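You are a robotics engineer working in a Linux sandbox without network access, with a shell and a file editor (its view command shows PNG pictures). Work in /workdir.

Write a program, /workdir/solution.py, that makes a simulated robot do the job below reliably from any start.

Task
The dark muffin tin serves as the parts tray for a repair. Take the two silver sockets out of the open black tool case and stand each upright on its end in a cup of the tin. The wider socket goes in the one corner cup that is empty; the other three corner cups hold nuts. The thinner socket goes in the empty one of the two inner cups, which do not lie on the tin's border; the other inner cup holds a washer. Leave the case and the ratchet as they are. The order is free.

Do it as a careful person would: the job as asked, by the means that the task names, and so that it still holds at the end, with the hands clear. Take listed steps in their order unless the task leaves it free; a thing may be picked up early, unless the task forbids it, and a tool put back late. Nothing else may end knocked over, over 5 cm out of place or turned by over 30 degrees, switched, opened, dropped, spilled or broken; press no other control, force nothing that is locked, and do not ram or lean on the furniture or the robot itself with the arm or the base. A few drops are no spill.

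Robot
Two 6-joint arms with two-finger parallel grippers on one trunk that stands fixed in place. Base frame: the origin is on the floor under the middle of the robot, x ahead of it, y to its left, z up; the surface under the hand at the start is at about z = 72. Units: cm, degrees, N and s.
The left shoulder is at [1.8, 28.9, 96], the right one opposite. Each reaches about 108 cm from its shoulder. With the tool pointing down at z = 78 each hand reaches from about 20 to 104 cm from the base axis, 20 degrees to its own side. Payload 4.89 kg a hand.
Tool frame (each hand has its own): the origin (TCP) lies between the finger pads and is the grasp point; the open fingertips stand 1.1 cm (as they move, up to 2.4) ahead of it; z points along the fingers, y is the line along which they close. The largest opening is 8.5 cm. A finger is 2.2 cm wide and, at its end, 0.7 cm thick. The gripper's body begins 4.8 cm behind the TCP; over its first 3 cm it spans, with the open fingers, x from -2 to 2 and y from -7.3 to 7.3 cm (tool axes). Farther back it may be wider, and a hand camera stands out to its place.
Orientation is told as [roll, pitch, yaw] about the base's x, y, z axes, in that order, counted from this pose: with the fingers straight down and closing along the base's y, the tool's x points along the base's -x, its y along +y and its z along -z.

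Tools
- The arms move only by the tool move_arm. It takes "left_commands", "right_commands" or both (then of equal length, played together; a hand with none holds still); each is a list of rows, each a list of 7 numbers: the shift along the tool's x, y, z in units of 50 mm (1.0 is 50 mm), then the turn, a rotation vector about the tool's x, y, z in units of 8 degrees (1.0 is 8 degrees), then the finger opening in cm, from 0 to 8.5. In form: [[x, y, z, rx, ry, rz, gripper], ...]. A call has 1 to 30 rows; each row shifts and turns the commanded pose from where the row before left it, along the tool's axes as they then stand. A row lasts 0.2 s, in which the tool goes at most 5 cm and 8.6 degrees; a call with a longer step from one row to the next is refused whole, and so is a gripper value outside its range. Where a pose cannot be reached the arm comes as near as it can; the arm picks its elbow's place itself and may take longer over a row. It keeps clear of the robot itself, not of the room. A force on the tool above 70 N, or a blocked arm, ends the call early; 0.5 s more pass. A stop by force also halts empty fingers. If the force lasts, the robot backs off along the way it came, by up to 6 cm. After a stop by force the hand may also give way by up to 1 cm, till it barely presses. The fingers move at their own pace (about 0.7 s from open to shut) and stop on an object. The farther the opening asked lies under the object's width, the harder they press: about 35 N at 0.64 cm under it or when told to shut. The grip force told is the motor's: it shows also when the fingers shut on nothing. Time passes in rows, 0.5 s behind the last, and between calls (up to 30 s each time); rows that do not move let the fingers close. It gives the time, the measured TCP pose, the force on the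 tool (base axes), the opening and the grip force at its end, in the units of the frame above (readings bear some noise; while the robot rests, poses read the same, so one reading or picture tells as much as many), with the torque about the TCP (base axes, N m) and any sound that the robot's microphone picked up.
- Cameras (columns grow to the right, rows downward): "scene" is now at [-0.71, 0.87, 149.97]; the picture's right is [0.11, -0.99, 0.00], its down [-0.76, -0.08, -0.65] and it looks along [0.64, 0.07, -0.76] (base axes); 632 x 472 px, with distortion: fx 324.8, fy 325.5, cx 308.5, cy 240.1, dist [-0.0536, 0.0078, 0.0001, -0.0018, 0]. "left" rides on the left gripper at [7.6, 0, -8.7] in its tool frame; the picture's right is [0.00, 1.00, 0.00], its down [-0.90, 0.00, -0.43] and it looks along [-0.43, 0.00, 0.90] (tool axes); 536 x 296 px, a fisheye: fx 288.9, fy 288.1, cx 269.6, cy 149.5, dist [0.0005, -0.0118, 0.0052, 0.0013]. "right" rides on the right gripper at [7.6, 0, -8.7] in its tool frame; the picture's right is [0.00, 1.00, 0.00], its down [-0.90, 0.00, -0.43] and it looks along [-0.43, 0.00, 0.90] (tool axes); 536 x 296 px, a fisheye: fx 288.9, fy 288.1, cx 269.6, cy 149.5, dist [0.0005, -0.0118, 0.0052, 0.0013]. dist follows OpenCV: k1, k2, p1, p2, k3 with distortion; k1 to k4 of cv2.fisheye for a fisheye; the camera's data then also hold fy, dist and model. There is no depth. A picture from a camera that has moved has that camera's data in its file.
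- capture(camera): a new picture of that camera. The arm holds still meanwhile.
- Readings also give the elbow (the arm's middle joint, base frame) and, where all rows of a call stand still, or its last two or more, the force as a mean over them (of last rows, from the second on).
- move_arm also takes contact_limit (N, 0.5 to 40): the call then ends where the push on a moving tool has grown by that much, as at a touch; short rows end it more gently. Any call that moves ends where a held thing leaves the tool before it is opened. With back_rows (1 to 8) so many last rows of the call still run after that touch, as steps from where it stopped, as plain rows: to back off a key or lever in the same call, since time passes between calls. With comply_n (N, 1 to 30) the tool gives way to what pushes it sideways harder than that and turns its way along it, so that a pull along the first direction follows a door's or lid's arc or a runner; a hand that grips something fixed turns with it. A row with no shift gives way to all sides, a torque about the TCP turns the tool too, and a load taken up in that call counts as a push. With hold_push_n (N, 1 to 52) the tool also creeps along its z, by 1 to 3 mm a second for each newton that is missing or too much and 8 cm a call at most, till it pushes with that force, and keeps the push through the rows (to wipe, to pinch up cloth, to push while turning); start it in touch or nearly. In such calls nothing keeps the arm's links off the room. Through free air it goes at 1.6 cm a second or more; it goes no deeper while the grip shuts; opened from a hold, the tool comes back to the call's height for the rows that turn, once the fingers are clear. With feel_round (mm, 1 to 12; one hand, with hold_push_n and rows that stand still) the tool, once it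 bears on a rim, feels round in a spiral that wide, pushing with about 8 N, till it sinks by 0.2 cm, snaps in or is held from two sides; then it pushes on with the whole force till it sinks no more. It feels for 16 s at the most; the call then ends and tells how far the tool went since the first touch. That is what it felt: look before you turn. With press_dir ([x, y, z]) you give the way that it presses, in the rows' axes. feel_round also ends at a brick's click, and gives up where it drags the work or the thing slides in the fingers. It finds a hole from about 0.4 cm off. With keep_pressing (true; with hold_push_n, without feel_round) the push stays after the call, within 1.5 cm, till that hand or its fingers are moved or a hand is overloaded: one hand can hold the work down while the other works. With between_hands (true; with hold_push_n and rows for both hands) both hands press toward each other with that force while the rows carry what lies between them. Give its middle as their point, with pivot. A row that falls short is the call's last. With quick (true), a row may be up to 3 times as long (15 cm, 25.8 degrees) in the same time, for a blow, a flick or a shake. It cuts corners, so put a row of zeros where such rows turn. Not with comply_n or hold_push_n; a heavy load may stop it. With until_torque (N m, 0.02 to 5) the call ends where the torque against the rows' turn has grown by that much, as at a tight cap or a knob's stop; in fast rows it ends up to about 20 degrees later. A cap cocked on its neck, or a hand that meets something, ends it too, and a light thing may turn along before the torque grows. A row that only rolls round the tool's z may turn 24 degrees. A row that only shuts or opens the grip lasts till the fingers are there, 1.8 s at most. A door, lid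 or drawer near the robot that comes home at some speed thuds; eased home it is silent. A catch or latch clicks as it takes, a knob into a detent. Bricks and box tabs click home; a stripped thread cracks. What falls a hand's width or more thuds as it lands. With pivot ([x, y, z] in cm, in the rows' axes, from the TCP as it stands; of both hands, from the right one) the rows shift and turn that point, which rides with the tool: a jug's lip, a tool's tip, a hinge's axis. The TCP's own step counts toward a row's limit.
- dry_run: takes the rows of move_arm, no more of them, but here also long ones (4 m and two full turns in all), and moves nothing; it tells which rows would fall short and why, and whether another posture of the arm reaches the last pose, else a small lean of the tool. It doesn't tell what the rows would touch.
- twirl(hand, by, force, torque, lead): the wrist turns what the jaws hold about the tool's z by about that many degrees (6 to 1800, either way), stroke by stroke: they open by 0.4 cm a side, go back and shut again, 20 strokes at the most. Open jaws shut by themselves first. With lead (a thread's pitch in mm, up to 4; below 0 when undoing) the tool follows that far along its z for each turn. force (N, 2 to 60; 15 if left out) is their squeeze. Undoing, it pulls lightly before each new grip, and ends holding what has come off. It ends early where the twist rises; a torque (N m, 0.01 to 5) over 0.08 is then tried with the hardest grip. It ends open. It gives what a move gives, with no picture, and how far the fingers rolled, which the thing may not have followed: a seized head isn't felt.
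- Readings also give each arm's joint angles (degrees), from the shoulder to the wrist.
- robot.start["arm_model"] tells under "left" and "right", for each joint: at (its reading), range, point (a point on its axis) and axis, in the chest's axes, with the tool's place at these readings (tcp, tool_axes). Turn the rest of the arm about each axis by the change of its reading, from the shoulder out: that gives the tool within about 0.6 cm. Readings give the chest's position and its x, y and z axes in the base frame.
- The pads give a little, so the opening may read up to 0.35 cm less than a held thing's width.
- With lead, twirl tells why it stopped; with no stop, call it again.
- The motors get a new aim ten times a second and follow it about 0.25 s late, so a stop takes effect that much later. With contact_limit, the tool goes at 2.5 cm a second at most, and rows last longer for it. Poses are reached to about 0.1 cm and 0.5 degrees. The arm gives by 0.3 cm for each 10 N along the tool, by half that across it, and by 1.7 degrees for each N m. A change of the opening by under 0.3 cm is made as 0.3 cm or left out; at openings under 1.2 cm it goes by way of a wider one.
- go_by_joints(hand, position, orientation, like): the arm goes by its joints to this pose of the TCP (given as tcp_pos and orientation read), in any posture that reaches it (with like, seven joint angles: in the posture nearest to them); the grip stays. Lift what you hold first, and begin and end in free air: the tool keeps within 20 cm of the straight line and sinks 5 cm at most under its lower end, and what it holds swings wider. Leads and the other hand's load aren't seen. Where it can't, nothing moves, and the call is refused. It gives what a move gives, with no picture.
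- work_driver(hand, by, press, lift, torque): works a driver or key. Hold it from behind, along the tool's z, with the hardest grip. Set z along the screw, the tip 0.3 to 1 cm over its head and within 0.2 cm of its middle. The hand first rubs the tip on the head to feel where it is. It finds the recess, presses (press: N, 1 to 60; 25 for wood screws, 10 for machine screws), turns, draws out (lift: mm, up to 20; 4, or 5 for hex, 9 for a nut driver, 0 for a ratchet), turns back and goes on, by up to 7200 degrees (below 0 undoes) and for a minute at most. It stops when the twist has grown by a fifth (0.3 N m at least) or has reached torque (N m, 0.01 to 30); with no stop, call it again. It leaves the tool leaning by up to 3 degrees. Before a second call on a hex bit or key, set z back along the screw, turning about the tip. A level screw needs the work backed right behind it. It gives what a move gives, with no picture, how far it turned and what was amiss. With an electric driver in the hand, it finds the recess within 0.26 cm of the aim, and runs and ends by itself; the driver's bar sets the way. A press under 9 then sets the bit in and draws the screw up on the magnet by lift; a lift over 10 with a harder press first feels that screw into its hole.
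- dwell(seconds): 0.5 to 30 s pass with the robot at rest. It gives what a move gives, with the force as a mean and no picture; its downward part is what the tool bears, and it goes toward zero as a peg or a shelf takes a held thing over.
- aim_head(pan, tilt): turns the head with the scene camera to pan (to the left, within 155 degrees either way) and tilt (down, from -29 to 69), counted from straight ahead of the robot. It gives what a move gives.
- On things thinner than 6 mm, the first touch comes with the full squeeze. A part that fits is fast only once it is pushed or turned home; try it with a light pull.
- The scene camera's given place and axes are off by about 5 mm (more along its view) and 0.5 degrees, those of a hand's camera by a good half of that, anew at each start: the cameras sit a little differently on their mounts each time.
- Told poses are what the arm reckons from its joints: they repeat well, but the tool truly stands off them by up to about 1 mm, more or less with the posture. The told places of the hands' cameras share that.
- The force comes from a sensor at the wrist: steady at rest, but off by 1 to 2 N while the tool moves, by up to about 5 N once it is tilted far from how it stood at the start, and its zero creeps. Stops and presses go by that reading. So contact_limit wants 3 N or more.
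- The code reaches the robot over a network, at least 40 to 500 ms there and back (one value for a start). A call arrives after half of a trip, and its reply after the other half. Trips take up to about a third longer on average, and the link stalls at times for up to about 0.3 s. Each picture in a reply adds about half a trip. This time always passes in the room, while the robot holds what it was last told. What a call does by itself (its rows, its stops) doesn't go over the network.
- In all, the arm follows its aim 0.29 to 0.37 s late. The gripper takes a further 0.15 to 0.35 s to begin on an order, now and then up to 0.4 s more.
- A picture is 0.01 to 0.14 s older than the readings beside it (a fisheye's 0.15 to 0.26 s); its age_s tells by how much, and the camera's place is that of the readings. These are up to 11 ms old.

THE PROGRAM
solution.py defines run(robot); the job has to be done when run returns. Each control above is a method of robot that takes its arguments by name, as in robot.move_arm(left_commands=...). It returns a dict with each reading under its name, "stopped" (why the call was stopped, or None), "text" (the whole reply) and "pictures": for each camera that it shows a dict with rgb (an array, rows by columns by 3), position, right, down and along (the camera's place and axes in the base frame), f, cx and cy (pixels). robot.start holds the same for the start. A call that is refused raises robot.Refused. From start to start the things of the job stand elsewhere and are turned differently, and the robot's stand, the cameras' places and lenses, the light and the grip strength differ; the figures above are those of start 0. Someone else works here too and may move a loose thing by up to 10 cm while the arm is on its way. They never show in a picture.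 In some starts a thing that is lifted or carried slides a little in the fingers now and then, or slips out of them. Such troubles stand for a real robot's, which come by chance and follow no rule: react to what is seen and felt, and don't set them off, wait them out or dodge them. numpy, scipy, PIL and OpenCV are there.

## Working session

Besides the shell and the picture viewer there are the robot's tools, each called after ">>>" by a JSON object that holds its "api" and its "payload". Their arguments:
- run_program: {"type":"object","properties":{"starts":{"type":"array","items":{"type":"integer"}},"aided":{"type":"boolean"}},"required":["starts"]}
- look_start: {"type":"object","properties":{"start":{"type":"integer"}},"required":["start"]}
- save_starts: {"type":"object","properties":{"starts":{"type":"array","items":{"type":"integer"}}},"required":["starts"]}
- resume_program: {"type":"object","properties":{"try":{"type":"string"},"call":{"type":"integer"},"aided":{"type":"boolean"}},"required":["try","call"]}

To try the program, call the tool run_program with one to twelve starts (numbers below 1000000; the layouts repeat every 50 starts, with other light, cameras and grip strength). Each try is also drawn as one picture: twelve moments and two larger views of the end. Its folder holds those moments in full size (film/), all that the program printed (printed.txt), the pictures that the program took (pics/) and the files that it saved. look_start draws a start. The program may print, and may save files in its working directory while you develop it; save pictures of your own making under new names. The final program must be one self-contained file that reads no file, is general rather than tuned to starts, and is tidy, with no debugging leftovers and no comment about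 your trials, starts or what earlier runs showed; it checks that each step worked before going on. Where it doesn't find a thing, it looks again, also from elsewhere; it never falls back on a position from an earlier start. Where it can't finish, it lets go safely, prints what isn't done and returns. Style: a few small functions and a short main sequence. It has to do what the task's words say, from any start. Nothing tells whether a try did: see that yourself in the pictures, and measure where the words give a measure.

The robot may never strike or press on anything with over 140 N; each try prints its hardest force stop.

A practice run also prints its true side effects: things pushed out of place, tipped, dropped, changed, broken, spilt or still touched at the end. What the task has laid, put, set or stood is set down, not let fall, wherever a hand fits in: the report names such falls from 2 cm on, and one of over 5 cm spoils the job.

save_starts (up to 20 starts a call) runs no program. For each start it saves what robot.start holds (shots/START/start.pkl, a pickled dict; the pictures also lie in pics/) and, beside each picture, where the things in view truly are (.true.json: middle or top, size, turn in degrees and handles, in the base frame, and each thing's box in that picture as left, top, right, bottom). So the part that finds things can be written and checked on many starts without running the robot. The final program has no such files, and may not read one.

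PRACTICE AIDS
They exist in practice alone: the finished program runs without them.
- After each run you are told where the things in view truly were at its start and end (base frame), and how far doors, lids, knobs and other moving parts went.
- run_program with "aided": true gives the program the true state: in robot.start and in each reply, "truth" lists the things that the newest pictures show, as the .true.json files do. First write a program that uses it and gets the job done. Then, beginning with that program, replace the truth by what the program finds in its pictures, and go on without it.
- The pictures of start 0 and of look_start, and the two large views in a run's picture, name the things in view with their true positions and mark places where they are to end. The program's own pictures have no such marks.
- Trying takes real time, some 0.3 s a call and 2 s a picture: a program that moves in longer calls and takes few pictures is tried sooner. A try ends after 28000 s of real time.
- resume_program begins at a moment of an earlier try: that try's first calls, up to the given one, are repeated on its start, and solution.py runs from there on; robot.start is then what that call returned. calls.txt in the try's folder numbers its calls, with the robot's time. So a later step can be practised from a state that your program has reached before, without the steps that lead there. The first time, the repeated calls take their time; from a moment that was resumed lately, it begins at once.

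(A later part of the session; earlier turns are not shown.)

```bash
cd /workdir && cat src/a_head.py src/b_geom.py
```

```text
"""Stand the two sockets from the tool case in their cups of the muffin tin.

Lengths are in cm and angles in degrees, in the base frame unless said otherwise.
A place is (x, y, yaw) on the table.  A pose is (x, y, z, pitch, yaw) of a TCP: the
fingers always close level, and a positive pitch leans the wrist away from the camera.
"""
from collections import namedtuple
from itertools import product
from operator import itemgetter

import cv2
import numpy as np
from scipy import ndimage, optimize
from scipy.sparse.csgraph import dijkstra
from scipy.spatial.transform import Rotation

TABLE = 72.0
CASE_HALF, CASE_FLOOR, CASE_RIM = np.array([17.5, 12.0]), TABLE + 0.8, TABLE + 4.5
TIN_HALF, CUP_FLOOR, TIN_RIM = np.array([17.5, 13.25]), TABLE + 0.4, TABLE + 3.3
CUP_RADIUS, CUP_TAPER = 3.5, 0.345
CUPS = np.array(list(product((-12.0, -4.0, 4.0, 12.0), (-8.33, 0.0, 8.33))))
CORNER_CUPS, INNER_CUPS = [0, 2, 9, 11], [4, 7]
RADIUS = {"wide": 1.25, "thin": 0.86}
LENGTH = 2.6
SIDES = {"left": 1, "right": -1}
HOVER = 6.5
BLOCKED = 40
CAMERA, CAMERA_AXES = np.array([7.6, 0, -8.7]), np.array([[0, 1, 0], [-0.903, 0, -0.43], [-0.43, 0, 0.903]])
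LID_CENTRE, LID_LEAN = np.array([0, 15.3, TABLE + 16.3]), 10
first = itemgetter(0)
WIDE_OPEN, SQUEEZE = 8.5, 0.7
PARKING = np.array([48, 55, TABLE + 42, -20, -55])
WORK_CENTRE, WORK_REACH = np.array([80, 0]), 65
LOW, MIDDLE, HIGH = 15, 26, 39
ATTEMPTS = 12


# ---------------------------------------------------------------- geometry

def turned(yaw):
    cos, sin = np.cos(np.radians(yaw)), np.sin(np.radians(yaw))
    return np.array([[cos, -sin, 0], [sin, cos, 0], [0, 0, 1]])


def wrapped(angle):
    return (angle + 180) % 360 - 180


def norm(vectors):
    return np.sqrt(np.einsum("...i,...i", vectors, vectors))


def at_height(xy, z):
    xy = np.asarray(xy, float)[..., :2]
    return np.concatenate([xy, np.full_like(xy[..., :1], z)], axis=-1)


def to_base(place, points):
    """A thing's own points in the base frame; for a row of places, a row of results."""
    x, y, yaw = place.T[..., None] if np.ndim(place) > 1 else place
    ahead, left, z = np.moveaxis(np.asarray(points, float), -1, 0)
    cos, sin = np.cos(np.radians(yaw)), np.sin(np.radians(yaw))
    return np.stack(np.broadcast_arrays(x + cos * ahead - sin * left, y + sin * ahead + cos * left, z), -1)


def to_local(place, points):
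    return (np.asarray(points) - [place[0], place[1], 0]) @ turned(place[2])


def tool_axes(poses):
    """The tool's x, y and z axes at each pose, as the rows of a matrix."""
    pitch, yaw = np.radians(poses[..., 3]), np.radians(poses[..., 4])
    cp, sp, cy, sy = np.cos(pitch), np.sin(pitch), np.cos(yaw), np.sin(yaw)
    axes = [-cp * cy, -cp * sy, sp, -sy, cy, 0 * cy, -sp * cy, -sp * sy, -cp]
    return np.stack(axes, -1).reshape(*poses.shape[:-1], 3, 3)


def poses_at(point, spot, pitch, yaw):
    """The poses that bring a spot of the tool's frame to a point; all four broadcast."""
    poses = np.stack(np.broadcast_arrays(*np.moveaxis(point, -1, 0), pitch, yaw), -1) * 1.0
    poses[..., :3] -= np.einsum("...i,...ij->...j", spot, tool_axes(poses))
    return poses


def raised(poses, by):
    return poses + [0, 0, by, 0, 0]


# ---------------------------------------------------------------- obstacles
# An obstacle is a function that gives the distance of points from it.

def box(place, centre, half, lean=0):
    axes = turned(place[2]) @ Rotation.from_euler("x", -lean, degrees=True).as_matrix()
    centre = to_base(place, centre)
    return lambda points: norm(np.maximum(np.abs((points - centre) @ axes) - half, 0))


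def case_obstacles(case):
    """The lid, which leans back from the hinge, its latch and the case's walls."""
    def walls(points):
        local = np.abs(to_local(case, points))
        beside = np.abs((local[..., :2] - CASE_HALF + 0.4).max(-1)) - 0.4
        return np.hypot(np.maximum(beside, 0), np.maximum(local[..., 2] - CASE_RIM, 0))

    return [box(case, LID_CENTRE, (18, 1.8, 12.5), LID_LEAN),
            box(case, (11.5, 17.6, TABLE + 29.2), (3.2, 1.2, 1.7), LID_LEAN), walls]


def off_cup(tin, points):
    """How far the points are from the axis of the nearest cup."""
    x, y, _ = np.moveaxis(np.abs(to_local(tin, points)), -1, 0)
    return np.hypot(np.abs(x - 8) - 4, np.minimum(y, np.abs(y - 8.33)))


def tin_obstacle(tin):
    slab = box(tin, (0, 0, TABLE), (*TIN_HALF, TIN_RIM - TABLE))

    def distance(points):
        room = CUP_RADIUS - 0.25 - CUP_TAPER * np.maximum(TIN_RIM - points[..., 2], 0) - off_cup(tin, points)
        return np.hypot(slab(points), np.maximum(room, 0))

    return distance


def ratchet_obstacle(ratchet):
    def distance(points):
        x, y, z = np.moveaxis(to_local(ratchet, points), -1, 0)
        half_width = np.interp(x, (0.5, 1.5, 5.5, 7), (1.4, 0.8, 0.8, 1.7))
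        return norm(np.maximum(np.stack([np.abs(x) - 10, np.abs(y) - half_width, z - CASE_FLOOR - 3.2], -1), 0))

    return distance


def within(place, half, points):
    return (np.abs(to_local(place, points)[..., :2]) < half).all(-1)


def ground(case, tin, points):
    """The height of what bears a socket at the points; NaN on the cups' slopes."""
    off = off_cup(tin, points)
    return np.select([within(case, CASE_HALF, points), off < 1.8, off < 3, within(tin, TIN_HALF, points)],
                     [CASE_FLOOR, CUP_FLOOR, np.nan, TIN_RIM], TABLE)


# ---------------------------------------------------------------- the arm's reach and room

def arm_heading(hand, poses):
    """The bearing (radians) of the upright plane in which the arm bends."""
    wrist = poses[..., :3] - 24.2 * tool_axes(poses)[..., 2, :]
    dx, dy = wrist[..., 0] - 6, wrist[..., 1] - 42 * SIDES[hand]
    return np.arctan2(dy, dx) + SIDES[hand] * np.arcsin(13.4 / np.maximum(np.hypot(dx, dy), 14))


def unwound(hand, poses):
    """The same poses with the yaw counted the way round that the wrist can turn."""
    heading = np.degrees(arm_heading(hand, poses))
    return np.concatenate([poses[..., :4], (heading + wrapped(poses[..., 4] - heading))[..., None]], -1)


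def hand_balls(opening):
    """Balls (x, y, z, radius) in the tool's frame that fill the gripper and its camera."""
    half = opening / 2
    finger = [(0.7, half + 0.4, 1.9, 0.45), (-0.7, half + 0.4, 1.9, 0.45), (0, half + 0.7, 1.1, 0.72),
              (0.5, half + 0.8, -0.2, 0.7), (-0.5, half + 0.8, -0.2, 0.7), (0, half + 1.9, -2.8, 1.5),
              (0, 5.2, -6.3, 1.8)]
    return np.array([(x, side * y, z, radius) for x, y, z, radius in finger for side in (-1, 1)]
                    + [(0, 0, -5, 2.3), (*CAMERA, 2.5)])


def arm_shape(hand, poses, opening):
    """Centres and radii of balls that fill the arm, its stretch and the wrist's roll."""
    side, up = SIDES[hand], np.array([0.0, 0.0, 1.0])
    shoulder = np.array([6.0, 42.0 * side, 96.0])
    axes, heading = tool_axes(poses), arm_heading(hand, poses)
    ahead = np.stack([np.cos(heading), np.sin(heading), 0 * heading], -1)
    out, along = side * np.cross(up, ahead), axes[:, 2]
    link = np.cross(along, side * out)
    link /= norm(link)[:, None]
    wrist = poses[:, :3] - 24.2 * along
    knuckle = wrist - 10 * link
    span = knuckle + 13.4 * out - shoulder
    stretch = norm(span)
    rise = np.arcsin(span[:, 2] / stretch) + np.arccos(
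        np.clip((stretch ** 2 + 42.5 ** 2 - 39.2 ** 2) / (2 * 42.5 * stretch), -1, 1))
    elbow = shoulder + 42.5 * (np.cos(rise)[:, None] * ahead + np.sin(rise)[:, None] * up)
    links = [(elbow - 14 * out, elbow, 6.0, 3), (elbow, knuckle + 14.2 * out, 5.6, 14),
             (knuckle + 14.7 * out, knuckle, 4.2, 5), (knuckle - 2.3 * link, wrist + link, 4.2, 5),
             (wrist - 2.3 * along, wrist + 14 * along, 4.2, 6)]
    balls = hand_balls(opening)
    centres = np.concatenate([np.linspace(a, b, count, axis=1) for a, b, _, count in links]
                             + [poses[:, None, :3] + balls[:, :3] @ axes], 1)
    radii = np.concatenate([[radius] * count for *_, radius, count in links] + [balls[:, 3]])
    return centres, radii, stretch, np.degrees(np.arccos(np.clip(-(axes[:, 0] * link).sum(-1), -1, 1)))


def risk(hand, poses, obstacles, opening):
    """A cost that grows near things and near the arm's limits; infinite out of reach."""
    centres, radii, stretch, roll = arm_shape(hand, poses.reshape(-1, 5), opening)
    within = (stretch > 25) & (stretch < 81.55) & (roll < 169)
    centres, margins = centres[within], 0.12 + 0.17 * radii
    costs = np.full(within.shape, np.inf)
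    costs[within] = 2 * np.exp((stretch[within] - 81.5) / 0.7) + 0.3 * (roll[within] / 169) ** 8
    over_ground = np.where(radii > 1, centres[..., 2] - CASE_FLOOR, np.inf)
    for distance in [over_ground] + [obstacle(centres) for obstacle in obstacles]:
        costs[within] += 12 * np.exp(((radii - distance) / margins).max(-1))
    return costs.reshape(poses.shape[:-1])


def steps_between(start, end, step):
    """Poses up to the end that lie at most step cm and twice as many degrees apart."""
    count = max(norm((end - start)[:3]), norm((end - start)[3:]) / 2) / step
    return np.linspace(start, end, int(np.ceil(max(count, 1))) + 1)[1:]


def leg_costs(hand, legs, obstacles, opening):
    """The summed risk along each straight leg; infinite where it would run into something."""
    samples = [steps_between(start, end, 2) for start, end in legs]
    costs = risk(hand, np.vstack(samples), obstacles, opening)
    costs[costs > BLOCKED] = np.inf
    return np.add.reduceat(costs, np.cumsum([0] + [len(poses) for poses in samples[:-1]]))


def plan_route(hand, start, goal, obstacles, opening):
    """The corner poses of a short, low-risk way through a road map, or None."""
    ends = unwound(hand, np.array([start, goal]))
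    straight = risk(hand, np.vstack([ends[0], steps_between(*ends, 1)]), obstacles, opening)
    if straight.max() < min(max(straight[0], straight[-1]) + 0.5, BLOCKED):
        return ends[1:]
    rng = np.random.default_rng(0)
    share = rng.uniform(-0.2, 1.2, (900, 1)).clip(0, 1)
    nodes = ends[0] + share * (ends[1] - ends[0]) + rng.normal(size=(900, 5)) * [11, 9, 0, 10, 15]
    nodes[:, 2] = TABLE + rng.uniform(11, 42, 900)
    nodes = np.vstack([raised(ends, by) for by in (6, 14, 27)] + [nodes])
    nodes = np.vstack([ends, nodes[risk(hand, nodes, obstacles, opening) < 2][:260]])
    lengths = norm((nodes[:, None] - nodes) * [1, 1, 1, 0.2, 0.1])
    linked = lengths.argsort(1).argsort(1) < 16
    linked[:2] = True
    a, b = np.nonzero(np.triu(linked | linked.T, 1))
    weights = np.full(lengths.shape, np.inf)
    weights[a, b] = 3 + lengths[a, b] + 2 * leg_costs(hand, zip(nodes[a], nodes[b]), obstacles, opening)
    following = dijkstra(weights, directed=False, indices=1, return_predecessors=True)[1]
    way = [following[0]]
    while way[-1] > 1:
        way.append(following[way[-1]])
    return nodes[way] if way[-1] == 1 else None


def plan_look(hand, points, poses, obstacles, opening):
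    """The cost of the best of the poses from which to see polished things at the points, and that pose.

    A polished top is only bright where it mirrors neither the lid nor the arm.
    """
    axes, (centres, radii, *_) = tool_axes(poses), arm_shape(hand, poses, opening)
    costs = risk(hand, poses, obstacles, opening)
    for point in points:
        sight = poses[:, :3] + CAMERA @ axes - point
        right, down, along = np.einsum("nij,nj->in", CAMERA_AXES @ axes, -sight)
        off_axis = np.degrees(np.arctan2(np.hypot(right / 1.8, down), along))
        slant = np.degrees(np.arccos(sight[:, 2] / norm(sight)))
        rays = point + np.concatenate([np.linspace(0.2, 0.75, 10)[:, None] * sight[:, None],
                                       np.linspace(0.2, 2.2, 20)[:, None] * sight[:, None] * [-1, -1, 1]], 1)
        gaps = [(norm(rays[:, :, None] - centres[:, None]) - radii).min(-1)] + [o(rays) for o in obstacles]
        costs += (4 * np.clip(2 - np.min(gaps, (0, 2)), 0, 2) + np.minimum((off_axis / 22) ** 8, 40)
                  + (slant / 28) ** 4 + norm(sight) / 20) / len(points)
    return costs.min(), poses[costs.argmin()]
```

```bash
cd /workdir && cat src/c_plan.py
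```

```text
# ---------------------------------------------------------------- choosing a grasp

UPRIGHT, LYING, INVERTED = "upright", "lying", "inverted"
YAWS = np.arange(-180.0, 180, 5)
SLACK, TIGHT_SLACK = 1.4, 0.35
REGRASP = 6

# A lying socket's yaw is the way that its open end points.
Socket = namedtuple("Socket", "name centre posture yaw", defaults=[0])
# Row by row: the pitch to take a socket and to set it down, its middle in the tool's frame,
# the tool's yaw less the socket's, and a cost.  All rows pinch the same width.
Grasps = namedtuple("Grasps", "pick put spot twist cost width")
Transfer = namedtuple("Transfer", "cost hand width spot pick put")


def downward(pitch):
    """The way down in the tool's frame."""
    return np.stack([-np.sin(np.radians(pitch)), 0 * pitch, np.cos(np.radians(pitch))], -1)


def above_tips(pitch, height):
    """The spot plumb with the TCP that lies so high over the fingers' lowest edge."""
    return (np.abs(downward(pitch)) @ [1.1, 0, 2.35] - height)[:, None] * downward(pitch)


def standing_grasps(radius):
    """Holds on a standing socket: in the pads' middle or, for reach and in tight spots, at their edge."""
    pitch, x, z = np.vstack([grid(range(-30, 61, 5), 0, 0.85 + 0.6 * radius), grid((-10, 5, 20), (-0.6, 0.6), 2),
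                             grid((45, 50, 55), 0.5, 1.9), grid((48, 51), 0.7, 2.05)]).T
    spot = np.stack([x, 0 * x, z], -1) + 0.6 * downward(pitch)
    return Grasps(pitch, pitch, spot, 0 * x, ((pitch - 12) / 28) ** 2 + 14 * x ** 2, 2 * radius)


def lying_grasps(width, twists):
    """Holds that only carry a lying socket to where there is room to right it."""
    pitch, aside, twist = grid(range(-20, 51, 10), (-0.8, 0, 0.8), twists).T
    level = downward(pitch - 90)
    spot = (2 * level[:, 2] + aside)[:, None] * level + above_tips(pitch, 0.55)
    return Grasps(pitch, pitch, spot, twist, (pitch / 25) ** 2 + 3 * np.abs(aside + pitch / 80), width)


def righting_grasps(radius):
    """Holds across a lying socket from which a quarter turn brings its open end up."""
    pick = np.concatenate([np.arange(-45.0, -20, 5), np.arange(45.0, 70, 5)])
    put = pick - 90 * np.sign(pick)
    spot = above_tips(pick, radius - 0.2) + above_tips(put, LENGTH / 2 - 0.2)
    return Grasps(pick, put, spot, 180 * (pick < 0), 0 * pick, 2 * radius)


def approaches(hand, grasps, pitches, points, yaws, slack, obstacles):
    """By grasp, point and yaw of the socket, the risk of coming straight down there, and the pose."""
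    poses = poses_at(np.reshape(points, (-1, 1, 3)), grasps.spot[:, None, None],
                     pitches[:, None, None], yaws + grasps.twist[:, None, None])
    costs = risk(hand, poses, obstacles, grasps.width + slack)
    hopeful = costs < BLOCKED
    costs[hopeful] += risk(hand, raised(poses[hopeful], HOVER), obstacles, grasps.width + slack) / 2
    return np.where(hopeful, costs, np.inf), unwound(hand, poses)


def endings(grasps, targets, onward, obstacles):
    """For each hand, by grasp, the costs and poses of all ways to leave the socket at one of the targets."""
    for hand in SIDES:
        costs, poses = approaches(hand, grasps, grasps.put, targets, YAWS, TIGHT_SLACK, obstacles)
        costs += onward + grasps.cost[:, None, None]
        yield hand, costs.reshape(len(costs), -1), poses.reshape(len(costs), -1, 5)


def cost_from(points, grasps, targets, onward, obstacles):
    """By point and yaw, the cost of taking a socket up again there and going on by way of the targets."""
    return REGRASP + np.min([approaches(hand, grasps, grasps.pick, points, YAWS, SLACK, obstacles)[0]
                             + costs.min(1)[:, None, None]
                             for hand, costs, _ in endings(grasps, targets, onward, obstacles)], (0, 1))


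def transfers(socket, grasps, targets, onward, obstacles):
    """Each hand's cheapest transfers of the socket to one of the targets, with roomy and with tight fingers."""
    yaws = socket.yaw if socket.posture == LYING else YAWS
    for hand, put_costs, puts in endings(grasps, targets, onward, obstacles):
        for slack, extra in ((SLACK, 0), (TIGHT_SLACK, 3)):
            costs, picks = approaches(hand, grasps, grasps.pick, socket.centre, yaws, slack, obstacles)
            costs = costs + put_costs[:, :, None] + np.abs(picks[..., 4] - puts[:, :, None, 4]) / 300 + extra
            grasp, put, pick = np.unravel_index(costs.argmin(), costs.shape)
            yield Transfer(costs.min(), hand, grasps.width, grasps.spot[grasp], picks[grasp, 0, pick], puts[grasp, put])


def plan_transfer(socket, cup, rests, obstacles):
    """The best next transfer: into the cup, or else to a rest in the case from where a better grasp can go on."""
    radius = RADIUS[socket.name]
    standing, righting = standing_grasps(radius), righting_grasps(radius)
    stands, beds = np.vstack([cup, at_height(rests, CASE_FLOOR + LENGTH / 2)]), at_height(rests, CASE_FLOOR + radius)
    from_stands = np.append(0, cost_from(stands[1:], standing, cup, 0, obstacles).min(1))[:, None]
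    if socket.posture == UPRIGHT:
        ways = [(standing, stands, from_stands)]
    else:
        from_beds = cost_from(beds, righting, stands, from_stands, obstacles)
        ways = [(righting._replace(pick=righting.put, put=righting.pick), beds, from_beds)]
        if socket.posture == LYING:
            ways = [(righting, stands, from_stands), (lying_grasps(2 * radius, (0, 180)), beds, from_beds),
                    (lying_grasps(LENGTH, (-90, 90)), beds, from_beds)]
    return min((transfer for way in ways for transfer in transfers(socket, *way, obstacles)), key=first)
```

```bash
cd /workdir && cat src/d1_view.py src/d2_find.py src/d3_sock.py src/d4_bench.py
```

```text
# ---------------------------------------------------------------- pictures

class View:
    """A picture that can be read at points of the base frame."""

    def __init__(self, picture, shift=0):
        self.picture = picture
        self.position = np.array(picture["position"]) + shift
        self.axes = np.array([picture[axis] for axis in ("right", "down", "along")])
        red, green, blue = cv2.split(cv2.GaussianBlur(np.float32(picture["rgb"]), (0, 0), 0.6) + 8)
        light, warmth = np.log((red + green + blue) / 3), np.log(red / blue)
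        self.layers = {"light": light, "white": np.log(blue),
                       "black": np.clip(np.minimum(0.55 - warmth, 4.7 - light) / 0.3, -1, 1)}

    def pixels(self, points):
        lens = self.picture
        x, y, z = np.moveaxis((points - self.position) @ self.axes.T, -1, 0)
        k, r = [*lens.get("dist", []), 0, 0, 0, 0, 0], np.hypot(x, y) + 1e-9
        if lens.get("model") == "fisheye":
            angle = np.arctan2(r, z)
            scale = angle * np.polyval([k[3], k[2], k[1], k[0], 1], angle ** 2) / r
            u, v = x * scale, y * scale
        else:
            x, y, r = np.array([x, y, r]) / np.maximum(z, r / 2)
            scale = np.polyval([k[4], k[1], k[0], 1], r ** 2) + 2 * k[2] * y + 2 * k[3] * x
            u, v = x * scale + k[3] * r ** 2, y * scale + k[2] * r ** 2
        return lens["f"] * u + lens["cx"], lens.get("fy", lens["f"]) * v + lens["cy"]

    def at(self, points, layer="light"):
        """The layer's values at the points; NaN where they are not in the picture."""
        return ndimage.map_coordinates(self.layers[layer], self.pixels(points)[::-1], order=1, cval=np.nan)

    def blank_out(self, corners):
        """Take what lies behind a convex thing for unseen."""
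        hull = cv2.convexHull(np.int32(np.stack(self.pixels(corners), -1)))
        for layer in self.layers.values():
            cv2.fillConvexPoly(layer, hull, np.nan)


def grid(*ranges):
    """All combinations of the ranges' values, one to a row."""
    return np.stack(np.meshgrid(*ranges, indexing="ij"), -1).reshape(-1, len(ranges)) * 1.0


def climb(score, guess, spans, rounds=6, count=5):
    """The best-scoring values and their score, found on ever finer grids around a guess."""
    offsets = grid(*[np.linspace(-span, span, count) for span in spans])
    for scale in 0.5 ** np.arange(rounds):
        trials = guess + scale * offsets
        scores = score(trials)
        guess = trials[scores.argmax()]
    return guess, scores.max()


def contrast(bright, dark, scale):
    """From -1 to 1, how far the first values exceed the second; 0 where either is unseen."""
    return np.nan_to_num(np.tanh((bright - dark) / scale))


def mount_error(picture, pose):
    """How far a hand's camera sits off its told place, from the pale edges of the open fingers."""
    view, axes = View(picture), tool_axes(pose)
    edges = np.vstack([grid(1.1, (4.37, 5.0), np.linspace(-2.4, -0.4, 6)), grid(1.1, np.linspace(4.5, 4.85, 6), -2.67)])
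    inward = np.repeat([[0, 1, 0], [0, -1, 0], [0, 0, 1.5]], 6, 0)

    def light(shifts, depth):
        points = np.vstack([(edges + depth * inward) * [1, side, 1] for side in (-1, 1)])
        return view.at(pose[:3] + (points - shifts[:, None]) @ axes)

    def fit(shifts):
        return sum(contrast(light(shifts, depth), light(shifts, -depth), 0.8).mean(-1) for depth in (0.03, 0.12))

    shift, quality = climb(fit, np.zeros(3), [0.8, 0.6, 1.1], 5, 13)
    return shift if quality > 0.9 else np.zeros(3)


def hand_view(picture, pose, gap, error):
    """A hand camera's view with its place corrected and the fingers blanked out."""
    axes, half, tip = tool_axes(pose), gap / 2, 2.55 - 1.3 * (gap / 8.5) ** 3
    view = View(picture, error @ axes)
    pad = np.vstack([grid((-1.3, 1.2), (half - 0.1, half + 1), tip), grid((-1.3, 1.2), (half - 0.1, half + 1.8), -4)])
    links = grid((-2, 1.6), (half - 0.3, half + 4.2), (tip - 4.2, -8))
    for part, side in product((pad, links), (-1, 1)):
        view.blank_out(pose[:3] + part * [1, side, 1] @ axes)
    return view


# ---------------------------------------------------------------- finding the case and the tin

def circle(radius, count=16):
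    angles = np.linspace(0, 2 * np.pi, count, endpoint=False)
    return radius * np.stack([np.cos(angles), np.sin(angles), 0 * angles], -1)


def outline(half, z):
    """Points along the sides of a level rectangle."""
    along = np.linspace(-0.88, 0.88, 9)
    return at_height(np.vstack([grid(along, (-1, 1)), grid((-1, 1), along)]) * half, z)


def search(parts, centre, reach, step):
    """The place around a centre where a pattern fits best.

    Each part of the pattern is a function that rates points, with its points at one height.
    """
    side = np.arange(-reach, reach, step)
    area = centre[:2] + grid(side, side)
    maps = [np.float32(rate(at_height(area, points[0, 2]))).reshape(len(side), -1) / len(points)
            for rate, points in parts]
    peaks = []
    for yaw in range(-180, 180, 4):
        total = sum(np.roll(rating, -shift, (0, 1)) for rating, (_, points) in zip(maps, parts)
                    for shift in np.rint(points @ turned(yaw)[:2].T / step).astype(int))
        peaks.append((total.max(), *area[total.argmax()], yaw))
    return np.array(max(peaks)[1:])


def blackness(views, points):
    return np.nan_to_num([view.at(points, "black") for view in views])


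def cup_likeness(views, centres, width, count):
    outer, inner = (centres[..., None, :] + circle(CUP_RADIUS + way * width, count) for way in (1, -1))
    return np.max([contrast(view.at(outer), view.at(inner), 0.2).mean(-1) for view in views], 0)


def fit_tin(views, guess):
    """The tin's place, from the rims of its cups, and how well they fit."""
    def fit(places):
        return cup_likeness(views, to_base(places, at_height(CUPS, TIN_RIM)), width, 32).mean(-1)

    for width in (0.4, 0.15):
        guess, quality = climb(fit, guess, np.array([3, 3, 8]) * width, 4)
    return guess, quality


def find_tin(views, centre, reach):
    """The tin's place, with its y pointing away from the robot, and how well it fits."""
    cups = (lambda centres: cup_likeness(views, centres, 0.45, 12), at_height(CUPS, TIN_RIM))
    place = search([cups], centre, reach, 0.5)
    return fit_tin(views, place + [0, 0, 180 * (to_local(place, np.zeros(3))[1] > 0)])


def on_lid(points):
    """Points given across, up and through the lid, in the case's frame."""
    return Rotation.from_euler("x", 90 - LID_LEAN, degrees=True).apply(points) + LID_CENTRE


def case_edges(grown):
    return np.vstack([outline(CASE_HALF + grown, CASE_RIM + grown), outline(CASE_HALF + grown, TABLE - grown)]
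                     + [on_lid(outline(CASE_HALF + grown, way * (1.25 + grown))) for way in (-1, 1)])


def find_case(views, centre, reach, tin):
    """The case's place, from its black shape against the room, and how well it fits."""
    def solid(points):
        on_tin = within(tin, TIN_HALF, points) & (points[:, 2] <= CASE_RIM)
        seen = blackness(views, points)
        return np.where(on_tin, -1, (seen.mean(0) + seen.min(0)) / 2)

    def fit(places):
        inside, outside = (blackness(views, to_base(places, case_edges(way * width - 0.1))) for way in (-1, 1))
        return (inside - outside).mean((0, 2))

    lid = [(lambda points: solid(points) / 2, on_lid(grid(np.linspace(-16, 16, 9), up, 0))) for up in (-3, 10)]
    around = (lambda points: -blackness(views, points).min(0), outline(CASE_HALF + 1.5, CASE_RIM))
    place = search(lid + [(solid, outline(CASE_HALF - 1.5, CASE_RIM)), around], centre, reach, 1)
    for width in (0.8, 0.25):
        place, quality = climb(fit, place, np.array([2, 2, 6]) * width, 4)
    return place, quality


def find_ratchet(views, case):
    """The ratchet's place: bright cap, collar, neck and head in a line on the case's black floor."""
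    def black(points):
        return np.where(within(case, CASE_HALF, points), blackness(views, points).mean(0), 1)

    def fit(places):
        return black(to_base(places, dark)).mean(-1) - black(to_base(places, bright)).mean(-1)

    bright = grid((-9.4, -8.6, -1, 0, 1.5, 3, 4.5, 6, 7, 9.3), (-0.4, 0.4), CASE_FLOOR + 2)
    dark = at_height(np.vstack([grid((-10.8, -6, -3, 10.8), 0), grid((-9, -5, 0, 3, 5), (-1.8, 1.8))]), CASE_FLOOR + 2)
    return climb(fit, search([(lambda points: -black(points), bright), (black, dark)], case, 24, 0.4), (0.5, 0.5, 4), 3)


# ---------------------------------------------------------------- finding the sockets

def all_round(contrasts):
    """A rating of an outline that is high only if none of its parts is missing."""
    return (contrasts.mean(-1) + contrasts.min(-1)) / 2


def fit_standing(view, name, spot):
    """How well a standing socket fits near a spot on the ground, by the evenly bright rim of its top."""
    def fit(centres):
        tops = at_height(centres, spot[2] + LENGTH)[:, None]
        bore, rim, inside, outside, around = (view.at(tops + circle(share * RADIUS[name], 24), "white")
                                              for share in (0.55, 0.82, 0.92, 1.08, 1.22))
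        edge = 0.7 * contrast(rim, around, 0.5) + 0.3 * contrast(inside, outside, 0.4)
        uneven = rim.std(-1) + np.maximum((bore - rim).mean(-1), 0)
        return all_round(edge.reshape(-1, 8, 3).mean(-1)) - 1.5 * np.nan_to_num(uneven, nan=1)

    centre, quality = climb(fit, spot[:2], (1, 1), 3, 15)
    return quality, Socket(name, at_height(centre, spot[2] + LENGTH / 2), None)


def fit_lying(view, name, spot):
    """How well a lying socket fits near a spot on the ground, by the bright band along its back."""
    radius = RADIUS[name]

    def fit(places):
        def white(along=np.linspace(-1.1, 1.1, 5), across=np.linspace(-0.45, 0.45, 4)):
            points = to_base(places, grid(along, np.multiply(across, radius), spot[2] + 1.7 * radius))
            return view.at(points, "white").reshape(len(places), len(along), -1)

        band = white()
        ends = contrast(band[:, ::4], white(along=(-1.6, 1.6)), 0.6).mean(2)
        sides = contrast(band.mean(2, keepdims=True), white(across=(-1.1, 1.1)), 0.6).mean(1)
        return all_round(np.hstack([ends, sides])) - np.nan_to_num(band.std(1), nan=1).mean(1)

    places = grid(*spot[:2, None] + np.linspace(-0.8, 0.8, 7), range(0, 180, 12))
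    (*centre, axis), quality = climb(fit, places[fit(places).argmax()], (0.2, 0.2, 8), 3)
    return quality, Socket(name, at_height(centre, spot[2] + radius), axis)


def bright_spots(view, centre, reach, height):
    """The spots at a height around a centre over which something small shines, the brightest first."""
    side = np.arange(-reach, reach, 0.25)
    area = at_height(centre[:2] + grid(side, side), height)
    white = np.nan_to_num(view.at(area + [0, 0, 2.2], "white"), nan=3).reshape(len(side), -1)
    filled = ndimage.grey_closing(white, 7)
    shine = ndimage.gaussian_filter(filled - ndimage.grey_opening(filled, 14), 2.5)
    peaks = np.flatnonzero((shine > 0.15) & (shine == ndimage.maximum_filter(shine, 9)))
    return area[peaks[np.argsort(-shine.flat[peaks])]]


def fit_socket(view, name, spot):
    """How well the named socket fits near a spot on the ground, and how it stands or lies there."""
    standing = max((fit_standing(view, kind, spot) for kind in RADIUS), key=first)
    lying = fit_lying(view, name, spot)
    quality, socket = standing if standing[0] > 0.7 * lying[0] else lying
    return quality * (socket.name == name), socket


def holds_metal(view, cup):
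    floor = cup + np.vstack([circle(radius, round(20 * radius)) for radius in np.linspace(0.2, 2, 7)])
    return np.ptp(np.percentile(view.at(at_height(floor, CUP_FLOOR + 0.6), "white"), (30, 90))) > 0.85


# ---------------------------------------------------------------- what is known of the table

class Bench:
    """Where the things were last seen, and the cup that each socket belongs in."""

    def __init__(self):
        self.case = self.tin = self.ratchet = None
        self.sockets, self.goals = {}, {}

    def cups(self, numbers):
        """Where the middle of a socket is that stands in each of these cups."""
        return to_base(self.tin, at_height(CUPS[numbers], CUP_FLOOR + LENGTH / 2))

    def is_home(self, socket):
        return socket.posture == UPRIGHT and norm(socket.centre - self.cups(self.goals[socket.name])) < 1.7

    def obstacles(self, but=None):
        """All that is known to be in the way, and the table behind the tin, where things may be stacked."""
        if self.case is None:
            return []
        things = case_obstacles(self.case) + [tin_obstacle(self.tin), box(self.tin, (0, 29.5, TABLE), (19, 13, 12))]
        if self.ratchet is not None:
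            things.append(ratchet_obstacle(self.ratchet))
        return things + [box(np.zeros(3), socket.centre, (1, 1, 1.3)) for socket in self.sockets.values() if socket.name != but]

    def plan(self, socket):
        """The next transfer of the socket; within a cup the hand aims at the middle and gathers it there."""
        obstacles, cups = self.obstacles(socket.name), self.cups(slice(None))
        rests = to_base(self.case, grid(np.linspace(-13.5, 13.5, 7), (-8, -4, 0, 4), CASE_FLOOR + LENGTH / 2))
        rests = rests[np.min([obstacle(rests) for obstacle in obstacles], 0) > 2.2]
        return plan_transfer(self.aim_for(socket), cups[self.goals[socket.name]], rests, obstacles)

    def aim_for(self, socket):
        """Within a cup the fingers only fit in the middle, and gather the socket there."""
        cup = min(at_height(self.cups(slice(None)), socket.centre[2]), key=lambda cup: norm(cup - socket.centre))
        return socket._replace(centre=cup) if norm(cup - socket.centre) < 2.5 else socket

    def is_taken(self, view, socket):
        """Whether what looks like this socket is some other known thing."""
        sight = socket.centre + [0, 0, 1] - view.position

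        def hides(points):
            return (norm(np.cross(np.reshape(points, (-1, 3)) - view.position, sight)) < 1.5 * norm(sight)).any()

        filled = [cup for cup in CORNER_CUPS + INNER_CUPS if cup not in self.goals.values()]
        return (ratchet_obstacle(self.ratchet)(socket.centre) < 0.3
                or hides([other.centre + [0, 0, 1] for other in self.sockets.values() if other.name != socket.name])
                or socket.posture != LYING and hides(at_height(self.cups(filled), CUP_FLOOR + 0.6)))

    def candidates(self, view, name, centre, reach, least):
        """What looks like the named socket around a centre, the likeliest first."""
        found = []
        for height in (CUP_FLOOR, TIN_RIM):
            for spot in bright_spots(view, centre, reach, height):
                spot = at_height(spot, ground(self.case, self.tin, spot))
                if abs(spot[2] - height) < 1:
                    found.append(fit_socket(view, name, spot))
        found.sort(key=first, reverse=True)
        return [socket for quality, socket in found if quality > least and not self.is_taken(view, socket)]
```

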